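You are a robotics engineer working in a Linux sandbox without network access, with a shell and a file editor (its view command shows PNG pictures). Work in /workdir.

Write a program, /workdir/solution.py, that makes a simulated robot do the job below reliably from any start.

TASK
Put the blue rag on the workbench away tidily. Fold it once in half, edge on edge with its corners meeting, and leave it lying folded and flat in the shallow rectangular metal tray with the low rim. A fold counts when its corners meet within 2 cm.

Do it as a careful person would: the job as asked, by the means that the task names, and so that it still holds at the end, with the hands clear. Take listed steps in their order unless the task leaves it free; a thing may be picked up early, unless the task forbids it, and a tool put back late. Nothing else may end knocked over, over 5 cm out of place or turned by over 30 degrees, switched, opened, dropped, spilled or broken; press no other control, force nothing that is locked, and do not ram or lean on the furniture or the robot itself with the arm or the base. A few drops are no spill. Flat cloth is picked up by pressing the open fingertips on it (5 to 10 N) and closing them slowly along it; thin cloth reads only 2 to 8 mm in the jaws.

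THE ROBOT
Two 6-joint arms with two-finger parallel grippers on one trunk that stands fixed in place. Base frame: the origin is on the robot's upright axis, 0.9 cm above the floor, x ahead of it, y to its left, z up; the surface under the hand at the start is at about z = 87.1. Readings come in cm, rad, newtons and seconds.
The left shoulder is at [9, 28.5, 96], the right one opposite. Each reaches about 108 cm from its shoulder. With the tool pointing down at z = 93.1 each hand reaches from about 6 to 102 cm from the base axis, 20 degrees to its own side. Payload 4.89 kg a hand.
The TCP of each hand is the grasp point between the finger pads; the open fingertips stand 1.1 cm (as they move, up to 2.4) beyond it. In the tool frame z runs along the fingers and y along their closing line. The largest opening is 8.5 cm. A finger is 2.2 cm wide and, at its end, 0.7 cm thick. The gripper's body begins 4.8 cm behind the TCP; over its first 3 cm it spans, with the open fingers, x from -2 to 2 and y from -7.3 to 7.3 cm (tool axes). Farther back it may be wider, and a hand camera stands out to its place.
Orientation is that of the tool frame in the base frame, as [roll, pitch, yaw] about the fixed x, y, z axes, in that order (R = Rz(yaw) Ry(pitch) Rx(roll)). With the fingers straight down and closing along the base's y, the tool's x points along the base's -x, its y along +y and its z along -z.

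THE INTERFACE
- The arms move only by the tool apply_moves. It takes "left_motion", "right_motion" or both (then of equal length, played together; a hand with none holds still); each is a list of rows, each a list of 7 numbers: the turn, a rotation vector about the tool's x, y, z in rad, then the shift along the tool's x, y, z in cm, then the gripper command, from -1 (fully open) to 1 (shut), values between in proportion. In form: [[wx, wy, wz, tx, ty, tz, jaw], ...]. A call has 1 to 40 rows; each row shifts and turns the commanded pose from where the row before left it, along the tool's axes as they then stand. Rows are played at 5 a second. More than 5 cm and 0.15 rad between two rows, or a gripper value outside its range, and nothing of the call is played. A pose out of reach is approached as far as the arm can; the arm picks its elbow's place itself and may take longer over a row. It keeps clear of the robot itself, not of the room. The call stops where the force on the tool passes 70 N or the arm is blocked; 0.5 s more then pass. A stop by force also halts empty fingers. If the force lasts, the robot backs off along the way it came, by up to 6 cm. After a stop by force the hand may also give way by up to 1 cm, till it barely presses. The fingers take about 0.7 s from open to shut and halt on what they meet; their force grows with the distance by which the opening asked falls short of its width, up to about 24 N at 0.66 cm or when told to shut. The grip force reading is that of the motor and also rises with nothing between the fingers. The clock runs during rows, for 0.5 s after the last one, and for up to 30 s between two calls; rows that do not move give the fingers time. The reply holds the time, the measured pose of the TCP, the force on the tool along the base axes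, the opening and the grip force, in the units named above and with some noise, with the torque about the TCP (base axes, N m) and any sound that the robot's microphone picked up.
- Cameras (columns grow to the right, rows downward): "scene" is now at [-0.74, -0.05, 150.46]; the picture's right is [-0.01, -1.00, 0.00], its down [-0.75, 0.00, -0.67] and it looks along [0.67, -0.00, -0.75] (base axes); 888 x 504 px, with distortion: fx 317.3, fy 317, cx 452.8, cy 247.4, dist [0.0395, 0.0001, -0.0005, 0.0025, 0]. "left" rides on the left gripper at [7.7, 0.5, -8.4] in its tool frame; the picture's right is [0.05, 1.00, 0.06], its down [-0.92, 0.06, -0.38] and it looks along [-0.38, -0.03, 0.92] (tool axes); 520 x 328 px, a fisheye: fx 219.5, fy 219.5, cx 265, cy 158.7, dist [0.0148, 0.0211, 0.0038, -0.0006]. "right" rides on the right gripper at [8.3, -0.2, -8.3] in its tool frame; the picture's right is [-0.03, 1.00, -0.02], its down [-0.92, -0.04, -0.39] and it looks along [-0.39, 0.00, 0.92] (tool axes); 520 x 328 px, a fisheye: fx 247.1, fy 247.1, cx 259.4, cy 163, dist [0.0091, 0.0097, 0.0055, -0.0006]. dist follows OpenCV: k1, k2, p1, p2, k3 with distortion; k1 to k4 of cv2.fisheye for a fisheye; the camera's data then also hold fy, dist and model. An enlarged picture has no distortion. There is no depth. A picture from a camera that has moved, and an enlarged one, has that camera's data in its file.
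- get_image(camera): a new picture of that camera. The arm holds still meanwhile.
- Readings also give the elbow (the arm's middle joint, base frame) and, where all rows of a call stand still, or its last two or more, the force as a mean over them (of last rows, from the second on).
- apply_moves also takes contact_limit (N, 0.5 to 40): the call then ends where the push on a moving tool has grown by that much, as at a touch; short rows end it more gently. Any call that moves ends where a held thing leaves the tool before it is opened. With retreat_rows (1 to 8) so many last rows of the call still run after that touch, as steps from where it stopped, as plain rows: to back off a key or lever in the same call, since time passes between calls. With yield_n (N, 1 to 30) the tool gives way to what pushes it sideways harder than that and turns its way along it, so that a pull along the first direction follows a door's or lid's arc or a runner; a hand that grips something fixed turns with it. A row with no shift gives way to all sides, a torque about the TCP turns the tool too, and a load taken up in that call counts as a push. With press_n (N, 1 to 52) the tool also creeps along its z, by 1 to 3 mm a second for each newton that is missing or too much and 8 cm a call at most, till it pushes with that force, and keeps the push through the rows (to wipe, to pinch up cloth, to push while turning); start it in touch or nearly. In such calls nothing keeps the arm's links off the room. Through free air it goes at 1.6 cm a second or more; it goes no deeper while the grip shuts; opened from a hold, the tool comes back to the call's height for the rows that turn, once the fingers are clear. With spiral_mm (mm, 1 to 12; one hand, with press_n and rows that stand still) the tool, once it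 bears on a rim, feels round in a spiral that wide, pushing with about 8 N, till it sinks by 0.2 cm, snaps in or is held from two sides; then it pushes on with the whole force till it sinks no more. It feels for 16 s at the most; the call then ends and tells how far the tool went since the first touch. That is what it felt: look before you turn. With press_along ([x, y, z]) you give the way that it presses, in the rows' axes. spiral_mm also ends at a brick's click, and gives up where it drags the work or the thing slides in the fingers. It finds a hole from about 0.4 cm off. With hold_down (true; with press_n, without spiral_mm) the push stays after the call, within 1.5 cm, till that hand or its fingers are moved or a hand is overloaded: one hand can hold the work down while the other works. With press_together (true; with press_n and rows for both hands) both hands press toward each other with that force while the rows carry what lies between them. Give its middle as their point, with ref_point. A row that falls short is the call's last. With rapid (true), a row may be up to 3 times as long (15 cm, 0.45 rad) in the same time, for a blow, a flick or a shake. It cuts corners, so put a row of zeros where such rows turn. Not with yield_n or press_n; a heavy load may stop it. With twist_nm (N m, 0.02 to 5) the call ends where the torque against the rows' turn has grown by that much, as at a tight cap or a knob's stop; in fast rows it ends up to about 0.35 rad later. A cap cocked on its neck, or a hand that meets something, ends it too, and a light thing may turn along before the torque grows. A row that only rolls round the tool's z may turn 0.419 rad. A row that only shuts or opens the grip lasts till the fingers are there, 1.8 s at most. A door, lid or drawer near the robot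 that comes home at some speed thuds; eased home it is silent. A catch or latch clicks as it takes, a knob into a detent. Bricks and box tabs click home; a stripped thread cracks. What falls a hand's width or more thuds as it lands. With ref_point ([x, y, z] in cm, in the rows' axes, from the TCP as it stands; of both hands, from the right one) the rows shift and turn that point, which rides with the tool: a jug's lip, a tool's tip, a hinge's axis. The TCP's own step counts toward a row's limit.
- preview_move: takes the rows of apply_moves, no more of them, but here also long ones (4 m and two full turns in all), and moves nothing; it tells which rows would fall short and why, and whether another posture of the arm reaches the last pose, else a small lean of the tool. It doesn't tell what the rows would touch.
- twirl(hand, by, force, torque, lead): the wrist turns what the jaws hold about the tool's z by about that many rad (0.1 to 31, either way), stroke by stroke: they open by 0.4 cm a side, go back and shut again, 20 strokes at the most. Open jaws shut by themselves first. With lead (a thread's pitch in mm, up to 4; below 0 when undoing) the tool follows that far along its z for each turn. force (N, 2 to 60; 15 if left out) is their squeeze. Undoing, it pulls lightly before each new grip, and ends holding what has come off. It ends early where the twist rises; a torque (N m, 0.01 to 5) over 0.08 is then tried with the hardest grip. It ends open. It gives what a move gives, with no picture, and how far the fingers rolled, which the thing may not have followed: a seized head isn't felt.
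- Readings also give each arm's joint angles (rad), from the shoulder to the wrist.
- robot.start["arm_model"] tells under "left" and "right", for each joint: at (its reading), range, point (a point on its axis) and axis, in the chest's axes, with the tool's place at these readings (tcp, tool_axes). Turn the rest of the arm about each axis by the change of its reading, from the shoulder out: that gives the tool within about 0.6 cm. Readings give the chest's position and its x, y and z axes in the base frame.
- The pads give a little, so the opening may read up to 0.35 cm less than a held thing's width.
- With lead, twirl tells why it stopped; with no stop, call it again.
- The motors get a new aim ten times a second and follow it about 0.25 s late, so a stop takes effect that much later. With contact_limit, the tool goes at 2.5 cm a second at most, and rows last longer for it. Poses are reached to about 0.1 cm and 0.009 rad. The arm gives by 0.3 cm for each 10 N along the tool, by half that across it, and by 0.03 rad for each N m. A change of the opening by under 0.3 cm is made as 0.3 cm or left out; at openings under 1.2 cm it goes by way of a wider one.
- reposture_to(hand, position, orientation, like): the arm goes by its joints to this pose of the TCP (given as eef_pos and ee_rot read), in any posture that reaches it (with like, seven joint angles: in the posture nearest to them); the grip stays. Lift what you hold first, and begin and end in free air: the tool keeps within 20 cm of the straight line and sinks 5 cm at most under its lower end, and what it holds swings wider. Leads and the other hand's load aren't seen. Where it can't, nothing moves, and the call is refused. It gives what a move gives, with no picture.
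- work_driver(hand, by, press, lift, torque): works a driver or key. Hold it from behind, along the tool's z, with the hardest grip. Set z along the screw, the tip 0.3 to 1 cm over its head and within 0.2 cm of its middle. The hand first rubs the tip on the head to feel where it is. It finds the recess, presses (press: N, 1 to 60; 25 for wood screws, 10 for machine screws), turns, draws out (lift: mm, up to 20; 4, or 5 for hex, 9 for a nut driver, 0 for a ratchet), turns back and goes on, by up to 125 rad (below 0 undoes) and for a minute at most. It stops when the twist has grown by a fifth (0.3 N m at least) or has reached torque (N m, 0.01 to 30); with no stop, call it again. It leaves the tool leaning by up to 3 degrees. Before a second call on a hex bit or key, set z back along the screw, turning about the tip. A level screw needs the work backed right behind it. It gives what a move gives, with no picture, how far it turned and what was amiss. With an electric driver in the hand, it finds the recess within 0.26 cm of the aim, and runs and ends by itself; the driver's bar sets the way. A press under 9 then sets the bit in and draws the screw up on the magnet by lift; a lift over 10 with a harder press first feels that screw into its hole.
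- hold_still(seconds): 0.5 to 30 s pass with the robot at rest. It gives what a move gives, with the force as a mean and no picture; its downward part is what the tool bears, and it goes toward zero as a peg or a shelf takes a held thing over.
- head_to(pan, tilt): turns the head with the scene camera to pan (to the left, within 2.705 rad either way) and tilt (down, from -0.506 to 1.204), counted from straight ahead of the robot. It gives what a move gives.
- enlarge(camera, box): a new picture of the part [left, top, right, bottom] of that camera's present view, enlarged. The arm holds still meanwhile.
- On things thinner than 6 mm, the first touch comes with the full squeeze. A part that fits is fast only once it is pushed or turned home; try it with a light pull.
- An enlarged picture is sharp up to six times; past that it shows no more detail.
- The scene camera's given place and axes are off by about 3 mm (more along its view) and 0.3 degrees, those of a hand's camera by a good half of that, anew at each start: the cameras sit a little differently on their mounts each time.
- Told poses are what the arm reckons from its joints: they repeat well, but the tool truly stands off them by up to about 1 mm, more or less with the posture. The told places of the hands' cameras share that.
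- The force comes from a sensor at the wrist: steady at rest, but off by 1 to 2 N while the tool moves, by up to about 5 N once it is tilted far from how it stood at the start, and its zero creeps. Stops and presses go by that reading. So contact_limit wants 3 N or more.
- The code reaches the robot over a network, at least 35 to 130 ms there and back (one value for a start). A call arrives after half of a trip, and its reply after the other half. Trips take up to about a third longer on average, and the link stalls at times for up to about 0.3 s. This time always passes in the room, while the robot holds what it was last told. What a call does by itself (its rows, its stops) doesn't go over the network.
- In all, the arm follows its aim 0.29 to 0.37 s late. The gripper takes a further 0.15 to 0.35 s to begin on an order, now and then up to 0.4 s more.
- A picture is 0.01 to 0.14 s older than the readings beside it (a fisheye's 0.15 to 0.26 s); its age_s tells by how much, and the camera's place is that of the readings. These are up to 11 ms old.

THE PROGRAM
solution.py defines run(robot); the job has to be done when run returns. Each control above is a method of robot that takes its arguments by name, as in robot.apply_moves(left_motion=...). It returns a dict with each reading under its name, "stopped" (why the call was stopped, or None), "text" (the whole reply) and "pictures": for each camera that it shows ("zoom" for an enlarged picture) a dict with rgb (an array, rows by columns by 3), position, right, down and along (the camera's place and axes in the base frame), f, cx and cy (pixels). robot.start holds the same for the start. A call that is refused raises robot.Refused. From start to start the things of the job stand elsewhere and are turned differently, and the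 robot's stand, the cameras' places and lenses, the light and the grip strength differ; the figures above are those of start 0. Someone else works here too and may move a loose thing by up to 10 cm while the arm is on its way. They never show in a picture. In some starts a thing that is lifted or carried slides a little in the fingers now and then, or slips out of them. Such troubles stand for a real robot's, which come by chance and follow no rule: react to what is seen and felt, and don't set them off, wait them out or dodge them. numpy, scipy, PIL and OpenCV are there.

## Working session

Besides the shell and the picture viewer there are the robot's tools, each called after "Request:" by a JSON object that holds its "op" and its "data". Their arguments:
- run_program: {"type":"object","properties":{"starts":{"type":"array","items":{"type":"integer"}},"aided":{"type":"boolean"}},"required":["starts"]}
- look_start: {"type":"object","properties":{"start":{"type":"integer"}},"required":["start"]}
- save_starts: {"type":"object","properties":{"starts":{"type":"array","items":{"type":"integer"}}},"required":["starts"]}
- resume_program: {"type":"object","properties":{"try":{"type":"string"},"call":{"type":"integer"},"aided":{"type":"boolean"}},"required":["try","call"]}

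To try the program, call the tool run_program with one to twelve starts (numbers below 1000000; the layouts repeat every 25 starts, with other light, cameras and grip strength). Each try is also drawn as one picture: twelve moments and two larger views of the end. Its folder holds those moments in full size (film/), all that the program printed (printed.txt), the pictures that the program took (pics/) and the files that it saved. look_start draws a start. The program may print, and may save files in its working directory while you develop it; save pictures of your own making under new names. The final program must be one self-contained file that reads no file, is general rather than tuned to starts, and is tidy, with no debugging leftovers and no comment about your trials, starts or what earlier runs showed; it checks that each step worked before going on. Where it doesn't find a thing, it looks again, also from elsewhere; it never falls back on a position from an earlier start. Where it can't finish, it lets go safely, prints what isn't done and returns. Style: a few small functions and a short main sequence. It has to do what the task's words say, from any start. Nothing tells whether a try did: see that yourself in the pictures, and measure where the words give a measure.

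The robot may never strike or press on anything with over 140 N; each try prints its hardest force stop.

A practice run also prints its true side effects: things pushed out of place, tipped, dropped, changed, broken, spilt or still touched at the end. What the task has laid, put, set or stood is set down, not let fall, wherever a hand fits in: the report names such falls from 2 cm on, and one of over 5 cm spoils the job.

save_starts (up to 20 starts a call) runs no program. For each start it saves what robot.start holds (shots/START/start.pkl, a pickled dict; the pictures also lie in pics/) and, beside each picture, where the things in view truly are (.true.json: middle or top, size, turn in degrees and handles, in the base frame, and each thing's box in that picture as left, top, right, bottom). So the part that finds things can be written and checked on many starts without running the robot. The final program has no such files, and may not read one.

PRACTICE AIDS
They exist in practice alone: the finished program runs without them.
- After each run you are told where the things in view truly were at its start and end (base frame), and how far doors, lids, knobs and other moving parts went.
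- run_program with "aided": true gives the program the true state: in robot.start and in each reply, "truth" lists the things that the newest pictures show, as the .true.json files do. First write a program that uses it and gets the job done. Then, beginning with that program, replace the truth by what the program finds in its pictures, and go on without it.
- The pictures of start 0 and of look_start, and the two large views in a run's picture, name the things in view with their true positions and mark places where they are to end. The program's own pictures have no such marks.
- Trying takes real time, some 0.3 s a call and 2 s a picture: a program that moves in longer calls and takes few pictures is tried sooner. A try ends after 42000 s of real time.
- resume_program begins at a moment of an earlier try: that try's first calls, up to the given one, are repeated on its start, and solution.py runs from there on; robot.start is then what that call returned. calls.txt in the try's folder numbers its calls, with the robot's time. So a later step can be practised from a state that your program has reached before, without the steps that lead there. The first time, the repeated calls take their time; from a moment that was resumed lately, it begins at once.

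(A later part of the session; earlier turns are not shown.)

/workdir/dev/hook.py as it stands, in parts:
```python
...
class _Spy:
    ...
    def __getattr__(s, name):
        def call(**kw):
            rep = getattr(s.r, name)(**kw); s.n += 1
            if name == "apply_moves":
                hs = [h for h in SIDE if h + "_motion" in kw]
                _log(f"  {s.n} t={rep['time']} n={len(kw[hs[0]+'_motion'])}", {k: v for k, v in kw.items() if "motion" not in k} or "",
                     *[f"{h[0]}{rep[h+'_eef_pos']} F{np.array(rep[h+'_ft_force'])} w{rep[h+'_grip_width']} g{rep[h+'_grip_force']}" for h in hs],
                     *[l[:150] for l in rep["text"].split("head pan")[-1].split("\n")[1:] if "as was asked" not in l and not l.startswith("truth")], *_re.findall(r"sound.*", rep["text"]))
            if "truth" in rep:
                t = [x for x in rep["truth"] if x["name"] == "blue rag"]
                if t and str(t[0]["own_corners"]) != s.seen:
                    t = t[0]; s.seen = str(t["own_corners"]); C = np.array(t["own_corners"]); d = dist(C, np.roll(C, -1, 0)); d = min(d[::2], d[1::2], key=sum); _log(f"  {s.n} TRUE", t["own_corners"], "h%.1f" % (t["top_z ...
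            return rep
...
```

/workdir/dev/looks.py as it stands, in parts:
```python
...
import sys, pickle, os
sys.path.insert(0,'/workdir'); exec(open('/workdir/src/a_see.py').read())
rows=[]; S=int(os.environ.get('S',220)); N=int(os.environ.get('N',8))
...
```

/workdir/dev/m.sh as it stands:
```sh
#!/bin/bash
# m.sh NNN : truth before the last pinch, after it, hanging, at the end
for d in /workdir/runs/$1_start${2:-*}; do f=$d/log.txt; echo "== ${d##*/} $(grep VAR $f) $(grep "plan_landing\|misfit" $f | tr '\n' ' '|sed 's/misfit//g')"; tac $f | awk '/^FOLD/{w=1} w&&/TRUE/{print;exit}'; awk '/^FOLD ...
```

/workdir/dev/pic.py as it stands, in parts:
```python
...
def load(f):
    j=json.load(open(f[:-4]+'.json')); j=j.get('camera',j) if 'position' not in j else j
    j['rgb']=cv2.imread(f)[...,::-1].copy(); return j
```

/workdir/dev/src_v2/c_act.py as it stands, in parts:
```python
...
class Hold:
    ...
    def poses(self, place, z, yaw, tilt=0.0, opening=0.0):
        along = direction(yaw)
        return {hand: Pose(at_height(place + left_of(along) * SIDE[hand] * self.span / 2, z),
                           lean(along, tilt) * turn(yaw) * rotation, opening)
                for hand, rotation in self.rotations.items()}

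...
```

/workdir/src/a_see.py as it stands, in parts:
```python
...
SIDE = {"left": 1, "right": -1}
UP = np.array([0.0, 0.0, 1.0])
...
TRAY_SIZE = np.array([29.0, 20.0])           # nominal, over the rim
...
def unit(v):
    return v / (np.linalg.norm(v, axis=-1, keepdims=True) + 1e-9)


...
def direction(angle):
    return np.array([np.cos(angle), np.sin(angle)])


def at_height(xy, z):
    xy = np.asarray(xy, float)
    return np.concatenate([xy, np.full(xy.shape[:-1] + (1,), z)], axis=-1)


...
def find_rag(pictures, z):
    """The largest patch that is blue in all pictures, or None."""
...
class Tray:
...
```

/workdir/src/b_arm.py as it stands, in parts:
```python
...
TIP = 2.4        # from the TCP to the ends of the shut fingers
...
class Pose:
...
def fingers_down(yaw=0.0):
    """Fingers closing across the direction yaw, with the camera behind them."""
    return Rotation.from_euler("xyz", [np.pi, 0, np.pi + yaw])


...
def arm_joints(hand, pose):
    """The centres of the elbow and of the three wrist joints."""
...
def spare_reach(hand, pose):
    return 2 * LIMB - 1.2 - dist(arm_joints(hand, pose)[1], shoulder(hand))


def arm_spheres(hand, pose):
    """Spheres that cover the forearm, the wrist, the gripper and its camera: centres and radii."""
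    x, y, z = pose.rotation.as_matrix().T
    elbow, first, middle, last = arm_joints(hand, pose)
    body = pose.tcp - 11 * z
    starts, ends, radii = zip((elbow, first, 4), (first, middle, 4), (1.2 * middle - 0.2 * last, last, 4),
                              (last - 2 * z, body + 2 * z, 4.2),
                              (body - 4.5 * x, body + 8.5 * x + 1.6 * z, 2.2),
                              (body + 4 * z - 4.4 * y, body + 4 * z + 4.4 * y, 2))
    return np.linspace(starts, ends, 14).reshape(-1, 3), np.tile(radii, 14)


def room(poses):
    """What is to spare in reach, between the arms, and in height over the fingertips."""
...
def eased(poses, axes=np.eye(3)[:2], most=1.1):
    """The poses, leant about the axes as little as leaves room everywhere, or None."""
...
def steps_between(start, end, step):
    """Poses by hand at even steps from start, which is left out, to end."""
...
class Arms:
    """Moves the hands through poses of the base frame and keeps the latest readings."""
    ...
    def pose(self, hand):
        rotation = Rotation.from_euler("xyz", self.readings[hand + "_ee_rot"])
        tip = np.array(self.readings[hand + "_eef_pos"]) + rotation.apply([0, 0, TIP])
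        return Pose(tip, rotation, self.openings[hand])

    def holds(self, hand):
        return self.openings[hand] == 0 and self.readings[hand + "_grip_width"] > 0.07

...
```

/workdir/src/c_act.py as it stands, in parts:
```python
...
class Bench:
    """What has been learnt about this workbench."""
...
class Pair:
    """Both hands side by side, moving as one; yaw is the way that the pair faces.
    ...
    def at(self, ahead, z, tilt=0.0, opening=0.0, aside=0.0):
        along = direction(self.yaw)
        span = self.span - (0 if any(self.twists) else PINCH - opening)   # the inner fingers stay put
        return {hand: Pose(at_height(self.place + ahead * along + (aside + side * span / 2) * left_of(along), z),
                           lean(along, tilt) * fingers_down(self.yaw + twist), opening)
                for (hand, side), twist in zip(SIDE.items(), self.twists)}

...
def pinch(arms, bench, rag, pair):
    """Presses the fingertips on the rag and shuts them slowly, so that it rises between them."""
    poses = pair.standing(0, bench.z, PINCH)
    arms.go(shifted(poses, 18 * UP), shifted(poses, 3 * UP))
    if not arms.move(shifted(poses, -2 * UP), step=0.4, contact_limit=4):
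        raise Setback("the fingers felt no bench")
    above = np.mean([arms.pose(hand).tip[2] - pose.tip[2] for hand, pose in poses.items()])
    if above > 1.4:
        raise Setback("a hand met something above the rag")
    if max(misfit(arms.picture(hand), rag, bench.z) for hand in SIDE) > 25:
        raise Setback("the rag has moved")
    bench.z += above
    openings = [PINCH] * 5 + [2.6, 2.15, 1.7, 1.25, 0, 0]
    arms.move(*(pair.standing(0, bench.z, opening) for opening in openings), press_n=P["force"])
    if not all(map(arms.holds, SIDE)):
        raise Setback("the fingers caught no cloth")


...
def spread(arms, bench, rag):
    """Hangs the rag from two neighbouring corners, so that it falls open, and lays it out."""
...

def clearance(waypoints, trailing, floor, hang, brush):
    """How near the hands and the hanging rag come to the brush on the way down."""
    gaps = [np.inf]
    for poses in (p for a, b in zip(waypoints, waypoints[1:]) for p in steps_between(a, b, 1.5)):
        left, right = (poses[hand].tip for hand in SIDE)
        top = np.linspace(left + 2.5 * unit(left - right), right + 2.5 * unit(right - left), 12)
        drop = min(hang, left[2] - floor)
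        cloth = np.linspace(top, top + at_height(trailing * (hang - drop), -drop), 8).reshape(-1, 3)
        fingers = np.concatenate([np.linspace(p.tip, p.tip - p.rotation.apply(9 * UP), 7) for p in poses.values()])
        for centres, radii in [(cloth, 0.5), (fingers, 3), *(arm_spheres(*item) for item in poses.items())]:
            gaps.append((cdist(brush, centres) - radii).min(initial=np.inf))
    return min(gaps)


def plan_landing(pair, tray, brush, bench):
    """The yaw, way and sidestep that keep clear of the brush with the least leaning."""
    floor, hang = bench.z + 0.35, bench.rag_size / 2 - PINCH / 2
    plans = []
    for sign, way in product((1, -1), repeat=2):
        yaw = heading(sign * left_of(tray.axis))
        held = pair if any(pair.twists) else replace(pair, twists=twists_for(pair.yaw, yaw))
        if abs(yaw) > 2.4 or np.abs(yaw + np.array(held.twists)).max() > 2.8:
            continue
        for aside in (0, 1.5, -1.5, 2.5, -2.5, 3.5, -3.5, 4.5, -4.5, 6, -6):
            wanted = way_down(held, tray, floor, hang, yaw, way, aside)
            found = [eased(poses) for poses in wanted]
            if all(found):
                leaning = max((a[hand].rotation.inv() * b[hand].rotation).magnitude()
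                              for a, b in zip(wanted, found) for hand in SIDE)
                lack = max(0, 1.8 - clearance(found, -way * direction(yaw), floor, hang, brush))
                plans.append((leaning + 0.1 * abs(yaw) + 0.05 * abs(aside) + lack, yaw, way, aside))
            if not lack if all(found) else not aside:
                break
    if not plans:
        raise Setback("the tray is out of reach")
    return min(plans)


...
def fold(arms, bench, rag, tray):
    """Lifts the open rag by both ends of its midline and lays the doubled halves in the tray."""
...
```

Request:
{"op": "run_program", "data": {"starts": [27,30,32,29,35,26], "aided": true}}

```text
start 27: the program ran to its end; ended at 14 s after 19 calls; force stops 0; side effects: rag is still touched; picture: runs/012_start27/film.png
truly, at the start (base frame, cm): blue rag middle [72.5, 2.1, 88.4], its own corners [[61.8, -9.9, 88.3], [85.6, -8.1, 88.3], [73.9, -0.9, 88.8], [61.1, 14.2, 88.3]], 80% lying open; hatch lid pan top [74.3, -24.0, 88.3], turned -11.0 degrees; rough welded bracket middle [71.9, 42.2, 88.8], turned -20.0 degrees; hatch lid pan middle [74.3, -24.0, 89.0], turned -11.0 degrees; rough welded bracket middle [63.0, 53.7, 88.8], turned -31.0 degrees; sander switch middle [80.1, 47.5, 92.4], turned to -0.0 degrees (shut 0.0, open 36.0)
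truly, at the end (base frame, cm): blue rag middle [72.4, 2.1, 88.5], its own corners [[61.7, -7.3, 88.3], [85.3, -8.2, 88.3], [73.9, -0.8, 88.7], [61.2, 11.7, 88.3]], 74% lying open; hatch lid pan top [74.3, -24.0, 88.3], turned -11.0 degrees; hatch lid pan middle [74.3, -24.0, 89.0], turned -11.0 degrees; right workbench drawer middle [77.7, 3.0, 74.3], slid to 0.0 (shut 0.0, open 38.5); rough welded bracket middle [71.9, 42.2, 88.8], turned -20.0 degrees; parts scale tare button middle [93.2, 21.9, 90.1], slid to -0.0 (shut 0.0, open 0.2); parts bin middle [102.3, -1.4, 94.4], turned -82.0 degrees; hand brush middle [99.4, -14.0, 92.1], turned 6.0 degrees; parts scale middle [103.3, 23.4, 89.1], turned -114.0 degrees
truly, parts that move: sander switch turns from 0 (shut) to 36 (open) degrees: -0 at the start, -0 to -0 on the way, -0 at the end; sanding disc turns from 0 (shut) to 360 (open) degrees: 0 at the start, 0 to 0 on the way, 0 at the end; parts scale tare button slides from 0 (shut) to 2 (open) mm: -0 at the start, -0 to -0 on the way, -0 at the end; right workbench drawer slides from 0 (shut) to 385 (open) mm: 0 at the start, 0 to 0 on the way, 0 at the end
EXC Setback('a place is out of reach')

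start 30: the program ran to its end; ended at 17 s after 19 calls; force stops 0; side effects: rag is still touched; picture: runs/012_start30/film.png
truly, at the start (base frame, cm): blue rag middle [75.7, 1.4, 88.6], its own corners [[65.4, -12.8, 88.5], [77.9, 4.0, 89.5], [87.2, 12.9, 88.5], [63.4, 11.3, 88.6]], 85% lying open; hatch lid pan top [68.8, -31.9, 88.6], turned 80.0 degrees; hatch lid pan middle [68.8, -31.9, 89.2], turned 80.0 degrees; rough welded bracket middle [70.3, 39.2, 89.1], turned 55.0 degrees
truly, at the end (base frame, cm): blue rag middle [75.5, 1.3, 88.7], its own corners [[64.9, -10.1, 88.5], [77.7, 3.9, 89.6], [86.4, 13.2, 88.5], [63.7, 8.4, 88.5]], 78% lying open; hatch lid pan top [68.8, -31.9, 88.6], turned 80.0 degrees; hatch lid pan middle [68.8, -31.9, 89.2], turned 80.0 degrees; right workbench drawer middle [80.8, 0.3, 74.6], slid to 0.0 (shut 0.0, open 38.5); rough welded bracket middle [70.3, 39.2, 89.1], turned 55.0 degrees; parts scale tare button middle [98.4, 7.8, 90.3], slid to -0.0 (shut 0.0, open 0.2); parts bin middle [104.6, -6.7, 94.7], turned -90.0 degrees; parts scale middle [104.9, 15.7, 89.3], turned -71.0 degrees; sander switch middle [83.6, 44.9, 92.7], turned to -0.0 degrees (shut 0.0, open 36.0); hand brush middle [102.5, -23.8, 92.3], turned 5.0 degrees
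truly, parts that move: parts scale tare button slides from 0 (shut) to 2 (open) mm: -0 at the start, -0 to -0 on the way, -0 at the end; sanding disc turns from 0 (shut) to 360 (open) degrees: 0 at the start, 0 to 0 on the way, 0 at the end; sander switch turns from 0 (shut) to 36 (open) degrees: -0 at the start, -0 to -0 on the way, -0 at the end; right workbench drawer slides from 0 (shut) to 385 (open) mm: 0 at the start, 0 to 0 on the way, 0 at the end
EXC Setback('a place is out of reach')

start 32: the program ran to its end; ended at 15 s after 19 calls; force stops 0; side effects: rag is still touched; picture: runs/012_start32/film.png
truly, at the start (base frame, cm): blue rag middle [75.0, 11.3, 87.4], its own corners [[64.6, -1.9, 87.3], [88.3, 1.5, 87.3], [79.4, 11.0, 87.5], [62.5, 22.2, 87.4]], 86% lying open; hatch lid pan top [77.2, -22.4, 87.4], turned 3.0 degrees; rough welded bracket middle [66.4, 53.8, 87.8], turned 42.0 degrees; sander switch middle [78.2, 56.6, 91.5], turned to -0.0 degrees (shut 0.0, open 36.0); sanding disc middle [88.6, 58.6, 99.7], turned to 0.0 degrees (shut 0.0, open 360.0); hatch lid pan middle [77.2, -22.4, 88.0], turned 3.0 degrees; rough welded bracket middle [61.5, 67.8, 87.8], turned -33.0 degrees
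truly, at the end (base frame, cm): blue rag middle [74.8, 11.4, 87.7], its own corners [[64.2, 1.0, 87.3], [87.6, 1.1, 87.3], [79.1, 11.0, 87.6], [62.6, 19.7, 87.4]], 79% lying open; hatch lid pan top [77.2, -22.4, 87.4], turned 3.0 degrees; right workbench drawer middle [79.5, 12.1, 73.3], slid to 0.0 (shut 0.0, open 38.5); hatch lid pan middle [77.2, -22.4, 88.0], turned 3.0 degrees; rough welded bracket middle [66.4, 53.8, 87.8], turned 42.0 degrees; parts scale tare button middle [100.6, 17.3, 89.1], slid to -0.0 (shut 0.0, open 0.2); parts scale middle [102.9, 27.3, 88.1], turned -46.0 degrees; parts bin middle [105.7, 3.5, 93.5], turned -84.0 degrees; hand brush middle [103.4, -11.9, 91.1], turned 10.0 degrees
truly, parts that move: sander switch turns from 0 (shut) to 36 (open) degrees: -0 at the start, -0 to -0 on the way, -0 at the end; sanding disc turns from 0 (shut) to 360 (open) degrees: 0 at the start, 0 to 0 on the way, 0 at the end; parts scale tare button slides from 0 (shut) to 2 (open) mm: -0 at the start, -0 to -0 on the way, -0 at the end; right workbench drawer slides from 0 (shut) to 385 (open) mm: 0 at the start, 0 to 0 on the way, 0 at the end
EXC Setback('a place is out of reach')

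start 29: the program ran to its end; ended at 15 s after 19 calls; force stops 0; side effects: rag is still touched; picture: runs/012_start29/film.png
truly, at the start (base frame, cm): blue rag middle [73.4, -2.1, 87.8], its own corners [[62.1, -14.3, 87.5], [80.1, -15.7, 87.5], [85.8, 7.6, 87.5], [62.2, 9.9, 87.6]], 92% lying open; hatch lid pan top [75.2, -28.2, 87.6], turned 7.0 degrees; hatch lid pan middle [75.2, -28.2, 88.3], turned 7.0 degrees; rough welded bracket middle [74.3, 38.4, 88.1], turned 31.0 degrees; rough welded bracket middle [66.3, 55.1, 88.1], turned -12.0 degrees; parts scale tare button middle [92.6, 20.9, 89.4], slid to -0.0 (shut 0.0, open 0.2); hand brush middle [99.5, -20.5, 91.3], turned 2.0 degrees; sanding disc middle [94.4, 42.6, 100.0], turned to 0.0 degrees (shut 0.0, open 360.0)
truly, at the end (base frame, cm): blue rag middle [73.5, -2.3, 87.8], its own corners [[61.8, -11.3, 87.5], [83.2, -15.5, 87.6], [85.3, 8.4, 87.5], [62.2, 7.0, 87.5]], 90% lying open; hatch lid pan top [75.2, -28.2, 87.6], turned 7.0 degrees; hatch lid pan middle [75.2, -28.2, 88.3], turned 7.0 degrees; right workbench drawer middle [78.8, -2.2, 73.6], slid to 0.0 (shut 0.0, open 38.5); rough welded bracket middle [74.3, 38.4, 88.1], turned 31.0 degrees; parts scale tare button middle [92.6, 20.9, 89.4], slid to -0.0 (shut 0.0, open 0.2); parts bin middle [101.7, -4.8, 93.7], turned -90.0 degrees; hand brush middle [99.5, -20.5, 91.3], turned 2.0 degrees; parts scale middle [102.6, 19.3, 88.4], turned -132.0 degrees; sander switch middle [83.9, 42.2, 91.7], turned to -0.0 degrees (shut 0.0, open 36.0)
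truly, parts that move: parts scale tare button slides from 0 (shut) to 2 (open) mm: -0 at the start, -0 to -0 on the way, -0 at the end; sanding disc turns from 0 (shut) to 360 (open) degrees: 0 at the start, 0 to 0 on the way, 0 at the end; sander switch turns from 0 (shut) to 36 (open) degrees: -0 at the start, -0 to -0 on the way, -0 at the end; right workbench drawer slides from 0 (shut) to 385 (open) mm: 0 at the start, 0 to 0 on the way, 0 at the end
EXC Setback('a place is out of reach')

start 35: the program ran to its end; ended at 15 s after 19 calls; force stops 0; side effects: rag is still touched; picture: runs/012_start35/film.png
truly, at the start (base frame, cm): blue rag middle [79.9, 8.3, 87.8], its own corners [[71.1, -7.0, 87.5], [93.9, 0.4, 87.5], [86.4, 23.1, 87.5], [67.3, 16.8, 87.6]], 93% lying open; hatch lid pan top [84.1, -25.2, 87.6], turned 7.0 degrees; rough welded bracket middle [67.1, 45.3, 88.1], turned 48.0 degrees; sander switch middle [85.2, 50.5, 91.7], turned to -0.0 degrees (shut 0.0, open 36.0); rough welded bracket middle [74.6, 56.7, 88.1], turned -14.0 degrees; parts scale tare button middle [95.6, 21.3, 89.4], slid to -0.0 (shut 0.0, open 0.2); hatch lid pan middle [84.1, -25.2, 88.2], turned 7.0 degrees; sanding disc middle [95.7, 52.1, 100.0], turned to 0.0 degrees (shut 0.0, open 360.0)
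truly, at the end (base frame, cm): blue rag middle [79.5, 8.0, 87.8], its own corners [[70.6, -4.4, 87.5], [93.6, -0.3, 87.6], [86.8, 22.7, 87.5], [66.7, 14.2, 87.6]], 90% lying open; hatch lid pan top [84.1, -25.2, 87.6], turned 7.0 degrees; right workbench drawer middle [85.0, 5.9, 73.6], slid to 0.0 (shut 0.0, open 38.5); hatch lid pan middle [84.1, -25.2, 88.2], turned 7.0 degrees; parts scale tare button middle [95.6, 21.3, 89.4], slid to -0.0 (shut 0.0, open 0.2); rough welded bracket middle [67.1, 45.3, 88.1], turned 48.0 degrees; parts scale middle [105.8, 22.4, 88.3], turned -117.0 degrees; parts bin middle [110.3, -0.5, 93.7], turned -91.0 degrees; sander switch middle [85.2, 50.5, 91.7], turned to -0.0 degrees (shut 0.0, open 36.0); hand brush middle [108.1, -17.1, 91.3], turned 8.0 degrees
truly, parts that move: sander switch turns from 0 (shut) to 36 (open) degrees: -0 at the start, -0 to -0 on the way, -0 at the end; parts scale tare button slides from 0 (shut) to 2 (open) mm: -0 at the start, -0 to -0 on the way, -0 at the end; sanding disc turns from 0 (shut) to 360 (open) degrees: 0 at the start, 0 to 0 on the way, 0 at the end; right workbench drawer slides from 0 (shut) to 385 (open) mm: 0 at the start, 0 to 0 on the way, 0 at the end
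EXC Setback('a place is out of reach')

start 26: the program ran to its end; ended at 65 s after 41 calls; force stops 0; side effects: none; picture: runs/012_start26/film.png
truly, at the start (base frame, cm): blue rag middle [73.1, -4.6, 88.0], its own corners [[60.1, -16.3, 88.0], [83.9, -17.7, 88.0], [85.6, 6.4, 88.0], [61.7, 7.8, 88.1]], 100% lying open; hatch lid pan top [70.7, -35.1, 88.1], turned -10.0 degrees; rough welded bracket middle [66.9, 36.2, 88.6], turned -19.0 degrees; hatch lid pan middle [70.7, -35.1, 88.7], turned -10.0 degrees; rough welded bracket middle [77.5, 45.0, 88.6], turned 5.0 degrees; sander switch middle [86.2, 38.3, 92.2], turned to -0.0 degrees (shut 0.0, open 36.0)
truly, at the end (base frame, cm): blue rag middle [68.5, -35.0, 88.6], its own corners [[81.9, -31.5, 88.4], [81.3, -30.8, 88.5], [57.6, -27.9, 88.9], [57.9, -28.3, 88.4]], 51% lying open; hatch lid pan top [70.7, -35.1, 88.1], turned -10.0 degrees; hatch lid pan middle [70.7, -35.1, 88.7], turned -10.0 degrees; hand brush middle [96.2, -31.0, 91.8], turned -2.0 degrees
truly, parts that move: sander switch turns from 0 (shut) to 36 (open) degrees: -0 at the start, -0 to -0 on the way, -0 at the end; parts scale tare button slides from 0 (shut) to 2 (open) mm: -0 at the start, -0 to -0 on the way, -0 at the end; sanding disc turns from 0 (shut) to 360 (open) degrees: 0 at the start, 0 to 0 on the way, 0 at the end; right workbench drawer slides from 0 (shut) to 385 (open) mm: 0 at the start, 0 to 0 on the way, 0 at the end
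```

```bash
cd /workdir && dev/m.sh 012 26; cat > dev/t2.py <<'E'
exec(open('src/a_see.py').read()+open('src/b_arm.py').read()+open('src/c_act.py').read())
np.set_printoptions(precision=1,suppress=True)
for span in (18.2,18.6,19):
  for a,z in ((0,88),(3,98),(6,113)):
    p=Pair(np.array([63.,2]),0.03,span).at(a,z); e=eased(p)
    print(span,np.array(room(p)), e and np.array(room(e)))
print(np.array(arm_joints("left",p["left"])))
E
python3 dev/t2.py; grep -A12 Traceback runs/012_start27/log.txt | tail -7
```

```text
== 012_start26  plan_landing [0.84, 1.4, -1.0, 4.5]  0.0  0.0 
  1 TRUE [[60.1, -16.3, 88.0], [83.9, -17.7, 88.0], [85.6, 6.4, 88.0], [61.7, 7.8, 88.1]] h0.2 1.0 MEET [23.8 23.9]
: 7} l[73.77, 4.72, 90.43] F[ 1.2 -0.8  7.3] w0.22 g61.8 r[72.25, -14.78, 90.46] F[-0.3  1.9  7.1] w0.14 g62.4
  29 TRUE [[61.7, -16.4, 88.0], [82.6, -17.4, 88.0], [84.1, 6.7, 88.0], [63.4, 7.7, 88.1]] h1.5 0.9 MEET [20.9 20.7]
  30 TRUE [[79.8, -23.6, 91.6], [79.1, -22.7, 91.7], [55.4, -20.1, 92.8], [56.0, -20.2, 91.9]] h11.9 0.08 MEET [1.1 1.1]
find_tray None
find_tray [ 71.5 -34.8] -8 [26.  20.5] 0.34
  34 TRUE [[81.9, -31.5, 88.4], [81.3, -30.8, 88.5], [57.6, -27.9, 88.9], [57.9, -28.3, 88.4]] h2.0 0.51 MEET [0.9 0.7]
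18.2 [23.4 21.   5.2  5.2  0.2] [23.4 21.   5.2  5.2  0.2]
18.2 [17.1 14.8  5.2  5.2  0.2] [17.1 14.8  5.2  5.2  0.2]
18.2 [6.9 4.9 5.2 5.2 0.2] [6.9 4.9 5.2 5.2 0.2]
18.6 [23.5 21.1  5.2  5.2  0.6] [23.5 21.1  5.2  5.2  0.6]
18.6 [17.2 14.9  5.2  5.2  0.6] [17.2 14.9  5.2  5.2  0.6]
18.6 [7.  4.9 5.2 5.2 0.6] [7.  4.9 5.2 5.2 0.6]
19 [23.6 21.2  5.2  5.2  1. ] [23.6 21.2  5.2  5.2  1. ]
19 [17.3 15.   5.2  5.2  1. ] [17.3 15.   5.2  5.2  1. ]
19 [7.1 5.  5.2 5.2 1. ] [7.1 5.  5.2 5.2 1. ]
[[ 24.1  36.5 132.2]
 [ 62.6  25.1 139.6]
 [ 59.1  12.9 139.6]
 [ 68.8  10.2 139.6]]
                                   ~~~~~~^^^^^^^^^^^^^^^^^^
  File "solution.py", line 742, in g
    r = f(*a, **k)
  File "solution.py", line 614, in spread
    carry(arms, pair.at(3, z + 10), *raised.swing(hem.place - 6 * AHEAD, 0.0, z + hang + 3), step=2)
    ~~~~~^^^^^^^^^^^^^^^^^^^^^^^^^^^^^^^^^^^^^^^^^^^^^^^^^^^^^^^^^^^^^^^^^^^^^^^^^^^^^^^^^^^^^^^^^^^
  File "solution.py", line 742, in g
```

```bash
cd /workdir && cat > dev/mock.py <<'E'
# kinematic stand-in for dry runs of the motion code
import sys,time,pickle,glob
exec(open('/workdir/src/a_see.py').read()+open('/workdir/src/b_arm.py').read()+open('/workdir/src/c_act.py').read())
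np.set_printoptions(precision=1,suppress=True,linewidth=200)
class Mock:
    class Refused(Exception): pass
    def __init__(s,z):
        s.z=z; s.p={h:np.array([70.,14*SIDE[h],119]) for h in SIDE}; s.R={h:fingers_down() for h in SIDE}; s.w=dict.fromkeys(SIDE,8.5); s.start=s.rep(None); s.rows=0; s.worst=9; s.lean=0
    def rep(s,st):
        r={"stopped":st,"text":""}
        for h in SIDE: r.update({h+"_eef_pos":s.p[h].copy(),h+"_ee_rot":s.R[h].as_euler("xyz"),h+"_grip_width":max(.2,s.w[h]),h+"_grip_force":20})
        return r
    def apply_moves(s,**k):
        hs=[h for h in SIDE if h+"_motion" in k]; n=len(k[hs[0]+"_motion"]); assert 0<n<=40
        for i in range(n):
            s.rows+=1
            for h in hs:
                r=np.array(k[h+"_motion"][i]); assert np.linalg.norm(r[:3])<=.15 and np.linalg.norm(r[3:6])<=5 and abs(r[6])<=1,r
                s.p[h]=s.p[h]+s.R[h].apply(r[3:6]); s.R[h]=s.R[h]*Rotation.from_rotvec(r[:3]); s.w[h]=(1-r[6])*4.25
            P={h:Pose(s.p[h]+s.R[h].apply([0,0,TIP]),s.R[h],0) for h in SIDE}
            s.worst=min(s.worst,min(room(P))); s.lean=max(s.lean,*[np.arccos(min(1,-s.R[h].apply(UP)[2])) for h in SIDE])
            if "contact_limit" in k and any(P[h].tip[2]<s.z for h in hs): return s.rep("touch")
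        return s.rep(None)
def truth_of(k):
    import json
    T=[t for f in glob.glob(f'/workdir/shots/{k}/pics/*.true.json') for t in (lambda j:j['things'] if isinstance(j,dict) else j)(json.load(open(f)))]
    t=[t for t in T if t['name']=='hatch lid pan' and 'top' in t][0]
    return Tray(np.array(t['top'][:2]),direction(np.radians(t['yaw'])),TRAY_SIZE,1),t['top'][2]
misfit=lambda *a:0
Arms.picture=lambda *a:None
find_brush=lambda *a:np.zeros((0,3))
E
cat > dev/t2.py <<'E'
exec(open('dev/mock.py').read())
L=pickle.load(open('runs/012_start27/looks.pkl','rb')); rag=find_rag(L[1][0],L[1][2])
_e=eased
def eased(p,*a):
    r=_e(p,*a)
    if not r: print([q.tip for q in p.values()],np.array(room(p)))
    return r
_m=minimize
def minimize(*a,**k):
    r=_m(*a,**k)
    if not r.success: print(r.x,r.message)
    return r
spread(Arms(Mock(88.3)),Bench(88.3,rag.centre),rag)
E
python3 dev/t2.py 2>&1 | tail -12
```

```text
(no output)
```

```bash
cd /workdir && grep "t=" runs/012_start27/log.txt | tail -2 | cut -c1-200; tail -8 runs/012_start27/log.txt; cat > dev/t3.py <<'E'
exec(open('dev/t2.py').read().rsplit('spread(',1)[0])
for span in (17.2,17.5,17.7):
    p=Pair(np.array([63.,2]),0.03,span).at(0,89); e=eased(p); print(span, e and [np.degrees(q.rotation.apply(UP)) for q in e.values()])
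E
python3 dev/t3.py
```

```text
  16 t=10.9 n=13 {'contact_limit': 4} l[62.57, 11.34, 90.71] F[-0.2  0.5  0.6] w2.97 g0.2 r[63.02, -7.11, 90.77] F[ 0.  -0.5  1.5] w2.97 g0.0
  19 t=14.2 n=11 {'press_n': 7} l[62.6, 9.93, 90.75] F[0.6 1.8 7.9] w0.64 g23.1 r[63.07, -5.71, 90.8] F[ 0.3 -2.   6.2] w0.24 g9.5
    r = f(*a, **k)
  File "solution.py", line 564, in carry
    arms.go(*waypoints, step=step)
    ~~~~~~~^^^^^^^^^^^^^^^^^^^^^^^
  File "solution.py", line 396, in go
    raise Setback("a place is out of reach")
<run_path>.Setback: a place is out of reach

17.2 [array([  0.1,  -2.4, -57.2]), array([ -0.1,   2.4, -57.2])]
17.5 [array([  0. ,  -1.5, -57.3]), array([ -0. ,   1.5, -57.3])]
17.7 [array([  0. ,  -0.9, -57.3]), array([ -0. ,   0.9, -57.3])]
```

```bash
cd /workdir && grep survey runs/012_start27/log.txt; cat > dev/t3.py <<'E'
exec(open('dev/t2.py').read().rsplit('spread(',1)[0])
for dx in (0,1,2,3,5,8):
  try: spread(Arms(Mock(88.3)),Bench(88.3,rag.centre+[dx,0]),rag); print(dx,'ok')
  except Setback as e: print(dx,e)
E
python3 dev/t3.py
```

```text
survey Bench(z=88.3, spot=array([73.3,  2. ]), rag_size=np.float64(24.132870626284493), folded=False)
0 ok
1 ok
[-0.  -0.   0.1  0. ] Iteration limit reached
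[array([ 78.2,   8.7, 113.7]), array([ 78.2,  -6.8, 113.7])] [-1.  -1.7  1.  -1.6  0.5]
2 a place is out of reach
[-0.   0.   0.1  0. ] Iteration limit reached
[array([ 79.2,   8.7, 113.7]), array([ 79.2,  -6.8, 113.7])] [-1.7 -2.4 -1.6 -1.6  0.5]
3 a place is out of reach
[-0.   0.   0.1  0. ] Iteration limit reached
[array([ 81.2,   8.7, 113.7]), array([ 81.2,  -6.8, 113.7])] [-3.3 -4.  -1.6 -1.6  0.5]
5 a place is out of reach
[-0.   0.   0.1  0. ] Positive directional derivative for linesearch
[array([ 84.2,   8.7, 113.7]), array([ 84.2,  -6.8, 113.7])] [-5.7 -6.4 -1.6 -1.6  0.5]
8 a place is out of reach
```

```bash
cd /workdir && python3 - <<'E'
s=open('src/b_arm.py').read()
a=s.index("def arm_spheres"); b=s.index("def eased")
s=s[:a]+'''def spheres(*rods):
    """Centres and radii of spheres that fill rods given as (one end, other end, radius)."""
    starts, ends, radii = zip(*rods)
    return np.linspace(starts, ends, 14).reshape(-1, 3), np.tile(radii, 14)


def gripper_rods(pose):
    """The gripper's body, its camera and its knuckles."""
    x, y, z = pose.rotation.as_matrix().T
    body = pose.tcp - 11 * z
    return [(body - 15 * z, body + 2 * z, 4.2), (body - 4.5 * x, body + 8.5 * x + 1.6 * z, 2.2),
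            (body + 4 * z - 4.4 * y, body + 4 * z + 4.4 * y, 2)]


def arm_spheres(hand, pose):
    elbow, first, middle, last = arm_joints(hand, pose)
    return spheres((elbow, first, 4), (first, middle, 4), (1.2 * middle - 0.2 * last, last, 4),
                   *gripper_rods(pose))


def gap(a, b):
    return (cdist(a[0], b[0]) - a[1][:, None] - b[1]).min(initial=np.inf)


def room(poses):
    """What is to spare between the arms, in reach, and in the grippers' height over their tips."""
    spare = [gap(arm_spheres(*a), arm_spheres(*b)) - 2.2 for a, b in combinations(poses.items(), 2)]
    for hand, pose in poses.items():
        centres, radii = spheres(*gripper_rods(pose))
        spare += [spare_reach(hand, pose), (centres[:, 2] - radii).min() - pose.tip[2] - 2]
    return spare


'''+s[b:]
open('src/b_arm.py','w').write(s)
s=open('src/c_act.py').read()
a=s.index("def clearance"); b=s.index("def plan_landing")
s=s[:a]+'''def clearance(poses, trailing, floor, hang, brush):
    """How near the grippers and the rag that trails from them are to the brush."""
    left, right = (poses[hand].tip for hand in SIDE)
    beyond = 2.5 * unit(left - right)
    drop = min(hang, left[2] - floor)
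    fall = at_height(trailing * (hang - drop), -drop)
    rods = [(top, top + fall, 0.5) for top in np.linspace(left + beyond, right - beyond, 12)]
    for pose in poses.values():
        rods += [(pose.tip, pose.tip - pose.rotation.apply(9 * UP), 3), *gripper_rods(pose)]
    return gap(spheres(*rods), (brush, 0))


'''+s[b:]
s=s.replace('''lack = max(0, 1.8 - clearance(found, -way * direction(yaw), floor, hang, brush))''','''lack = max(0, 1.8 - min(clearance(poses, -way * direction(yaw), floor, hang, brush)
                                        for a, b in zip(found, found[1:]) for poses in steps_between(a, b, 1.5)))''')
open('src/c_act.py','w').write(s)
E
cat > dev/dry.py <<'E'
exec(open('dev/mock.py').read())
for d in sorted(glob.glob('runs/012_*'))+['runs/011_start8','runs/010_start12']:
    k=int(d.split('start')[1])%25; tray,z=truth_of(k)
    L=pickle.load(open(d+'/looks.pkl','rb')); rag=find_rag(L[1][0],L[1][2]); m=Mock(z); t0=time.time()
    b=Bench(z,(rag.outline.min(0)+rag.outline.max(0))/2); a=Arms(m)
    try: spread(a,b,rag); rag.quad=b.spot+np.array([[-14.7,-11.7],[8.7,-11.7],[8.7,11.7],[-14.7,11.7]]); fold(a,b,rag,tray); r='ok'
    except Setback as e: r=repr(e)
    print(k,r,m.rows,round(m.worst,1),round(m.lean,2),round(time.time()-t0,1))
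E
python3 dev/dry.py; dev/build.sh dev/hook.py
```

```text
Traceback (most recent call last):
  File "/workdir/dev/dry.py", line 6, in <module>
    try: spread(a,b,rag); rag.quad=b.spot+np.array([[-14.7,-11.7],[8.7,-11.7],[8.7,11.7],[-14.7,11.7]]); fold(a,b,rag,tray); r='ok'
                                                                                                         ~~~~^^^^^^^^^^^^^^
  File "<string>", line 709, in fold
  File "<string>", line 223, in find_tray
  File "<string>", line 91, in plan_view
  File "<string>", line 65, in project
TypeError: 'NoneType' object is not subscriptable
```

```bash
cd /workdir && ls -la . src dev runs
```

```text
.:
total 80
drwxr-xr-x 10 agent agent  4096 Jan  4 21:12 .
drwxr-xr-x 22 root  root   4096 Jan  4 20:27 ..
drwxr-xr-x  2 agent agent  4096 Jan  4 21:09 __pycache__
drwxr-xr-x  2 agent agent  4096 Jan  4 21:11 data
drwxr-xr-x  4 agent agent  4096 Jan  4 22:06 dev
drwxr-xr-x  2 agent agent  4096 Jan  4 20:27 pics
drwxr-xr-x 48 agent agent  4096 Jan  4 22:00 runs
drwxr-xr-x 15 agent agent  4096 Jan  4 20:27 shots
-rw-r--r--  1 agent agent 35548 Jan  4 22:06 solution.py
drwxr-xr-x  2 agent agent  4096 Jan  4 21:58 src
drwxr-xr-x  3 agent agent  4096 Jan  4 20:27 start0

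dev:
total 10760
drwxr-xr-x  4 agent agent    4096 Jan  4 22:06 .
drwxr-xr-x 10 agent agent    4096 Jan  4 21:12 ..
-rw-r--r--  1 agent agent    4682 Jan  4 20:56 base.py
-rwxr-xr-x  1 agent agent     181 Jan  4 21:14 build.sh
-rw-r--r--  1 agent agent     585 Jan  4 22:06 dry.py
-rw-r--r--  1 agent agent    1344 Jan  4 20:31 e1.py
-rw-r--r--  1 agent agent    1020 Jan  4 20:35 e2.py
-rw-r--r--  1 agent agent    3843 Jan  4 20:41 e3.py
-rw-r--r--  1 agent agent    1030 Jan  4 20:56 e4.py
-rw-r--r--  1 agent agent    3778 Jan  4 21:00 e5.py
-rw-r--r--  1 agent agent    1470 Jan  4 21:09 e6.py
-rw-r--r--  1 agent agent    1060 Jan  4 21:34 e7.py
-rw-r--r--  1 agent agent    1204 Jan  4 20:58 feas.py
-rw-r--r--  1 agent agent    1462 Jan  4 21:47 feas2.py
-rw-r--r--  1 agent agent    1135 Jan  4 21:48 feas3.py
-rw-r--r--  1 agent agent     990 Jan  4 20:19 geo.py
-rw-r--r--  1 agent agent    3458 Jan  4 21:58 hook.py
-rw-r--r--  1 agent agent    1635 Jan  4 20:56 kin.py
-rwxr-xr-x  1 agent agent     347 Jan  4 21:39 l.sh
-rw-r--r--  1 agent agent    1068 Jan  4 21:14 looks.py
-rwxr-xr-x  1 agent agent     435 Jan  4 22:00 m.sh
-rw-r--r--  1 agent agent 3805574 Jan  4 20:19 m1.png
-rw-r--r--  1 agent agent 3846575 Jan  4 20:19 m2.png
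-rw-r--r--  1 agent agent 2263645 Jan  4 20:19 m3.png
-rw-r--r--  1 agent agent     870 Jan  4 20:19 m3.py
-rwxr-xr-x  1 agent agent     106 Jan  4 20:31 mk.sh
-rw-r--r--  1 agent agent    1929 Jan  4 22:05 mock.py
-rw-r--r--  1 agent agent     810 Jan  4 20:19 mont.py
-rw-r--r--  1 agent agent     184 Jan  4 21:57 pic.py
-rw-r--r--  1 agent agent     789 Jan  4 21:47 raw.py
-rw-r--r--  1 agent agent  927234 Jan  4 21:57 s.png
-rw-r--r--  1 agent agent     654 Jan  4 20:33 sheet.py
drwxr-xr-x  2 agent agent    4096 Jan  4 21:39 src_v1
drwxr-xr-x  2 agent agent    4096 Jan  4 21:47 src_v2
-rw-r--r--  1 agent agent    1257 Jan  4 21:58 t1.py
-rw-r--r--  1 agent agent     399 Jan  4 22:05 t2.py
-rw-r--r--  1 agent agent     196 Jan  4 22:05 t3.py
-rw-r--r--  1 agent agent     785 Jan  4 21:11 v1.py
-rw-r--r--  1 agent agent    1328 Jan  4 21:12 v2.py
-rw-r--r--  1 agent agent     728 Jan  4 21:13 v3.py
-rw-r--r--  1 agent agent     207 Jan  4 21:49 var.py
-rw-r--r--  1 agent agent     366 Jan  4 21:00 which.py
-rw-r--r--  1 agent agent    2315 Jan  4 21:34 x.py

runs:
total 192
drwxr-xr-x 48 agent agent 4096 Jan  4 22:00 .
drwxr-xr-x 10 agent agent 4096 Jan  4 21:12 ..
drwxr-xr-x  4 agent agent 4096 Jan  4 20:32 002_start0
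drwxr-xr-x  4 agent agent 4096 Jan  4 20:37 003_start0
drwxr-xr-x  4 agent agent 4096 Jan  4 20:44 004_start0
drwxr-xr-x  4 agent agent 4096 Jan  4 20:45 004_start10
drwxr-xr-x  4 agent agent 4096 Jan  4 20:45 004_start2
drwxr-xr-x  4 agent agent 4096 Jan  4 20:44 004_start3
drwxr-xr-x  4 agent agent 4096 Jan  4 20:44 004_start4
drwxr-xr-x  4 agent agent 4096 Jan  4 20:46 004_start5
drwxr-xr-x  4 agent agent 4096 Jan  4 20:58 005_start0
drwxr-xr-x  4 agent agent 4096 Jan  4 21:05 006_start0
drwxr-xr-x  4 agent agent 4096 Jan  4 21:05 006_start1
drwxr-xr-x  4 agent agent 4096 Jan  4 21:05 006_start10
drwxr-xr-x  4 agent agent 4096 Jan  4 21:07 006_start2
drwxr-xr-x  4 agent agent 4096 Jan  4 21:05 006_start7
drwxr-xr-x  4 agent agent 4096 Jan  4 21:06 006_start9
drwxr-xr-x  4 agent agent 4096 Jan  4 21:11 007_start11
drwxr-xr-x  4 agent agent 4096 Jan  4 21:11 007_start26
drwxr-xr-x  4 agent agent 4096 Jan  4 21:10 007_start27
drwxr-xr-x  4 agent agent 4096 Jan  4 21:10 007_start29
drwxr-xr-x  4 agent agent 4096 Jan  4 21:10 007_start30
drwxr-xr-x  4 agent agent 4096 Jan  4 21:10 007_start31
drwxr-xr-x  4 agent agent 4096 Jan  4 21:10 007_start32
drwxr-xr-x  4 agent agent 4096 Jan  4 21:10 007_start34
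drwxr-xr-x  4 agent agent 4096 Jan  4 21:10 007_start35
drwxr-xr-x  4 agent agent 4096 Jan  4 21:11 007_start37
drwxr-xr-x  4 agent agent 4096 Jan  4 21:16 008_start12
drwxr-xr-x  4 agent agent 4096 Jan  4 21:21 008_start4
drwxr-xr-x  4 agent agent 4096 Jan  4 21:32 008_start5
drwxr-xr-x  4 agent agent 4096 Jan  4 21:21 008_start8
drwxr-xr-x  4 agent agent 4096 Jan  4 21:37 009_start0
drwxr-xr-x  4 agent agent 4096 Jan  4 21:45 010_start12
drwxr-xr-x  4 agent agent 4096 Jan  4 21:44 010_start4
drwxr-xr-x  4 agent agent 4096 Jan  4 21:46 010_start5
drwxr-xr-x  4 agent agent 4096 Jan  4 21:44 010_start8
drwxr-xr-x  4 agent agent 4096 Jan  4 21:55 011_start10
drwxr-xr-x  4 agent agent 4096 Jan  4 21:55 011_start2
drwxr-xr-x  4 agent agent 4096 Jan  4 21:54 011_start4
drwxr-xr-x  4 agent agent 4096 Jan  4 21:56 011_start5
drwxr-xr-x  4 agent agent 4096 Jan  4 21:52 011_start7
drwxr-xr-x  4 agent agent 4096 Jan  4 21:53 011_start8
drwxr-xr-x  4 agent agent 4096 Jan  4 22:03 012_start26
drwxr-xr-x  4 agent agent 4096 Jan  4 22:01 012_start27
drwxr-xr-x  4 agent agent 4096 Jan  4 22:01 012_start29
drwxr-xr-x  4 agent agent 4096 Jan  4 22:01 012_start30
drwxr-xr-x  4 agent agent 4096 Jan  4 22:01 012_start32
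drwxr-xr-x  4 agent agent 4096 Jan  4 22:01 012_start35

src:
total 44
drwxr-xr-x  2 agent agent  4096 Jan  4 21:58 .
drwxr-xr-x 10 agent agent  4096 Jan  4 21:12 ..
-rw-r--r--  1 agent agent 10577 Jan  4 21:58 a_see.py
-rw-r--r--  1 agent agent  7352 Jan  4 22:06 b_arm.py
-rw-r--r--  1 agent agent 14161 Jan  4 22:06 c_act.py
```

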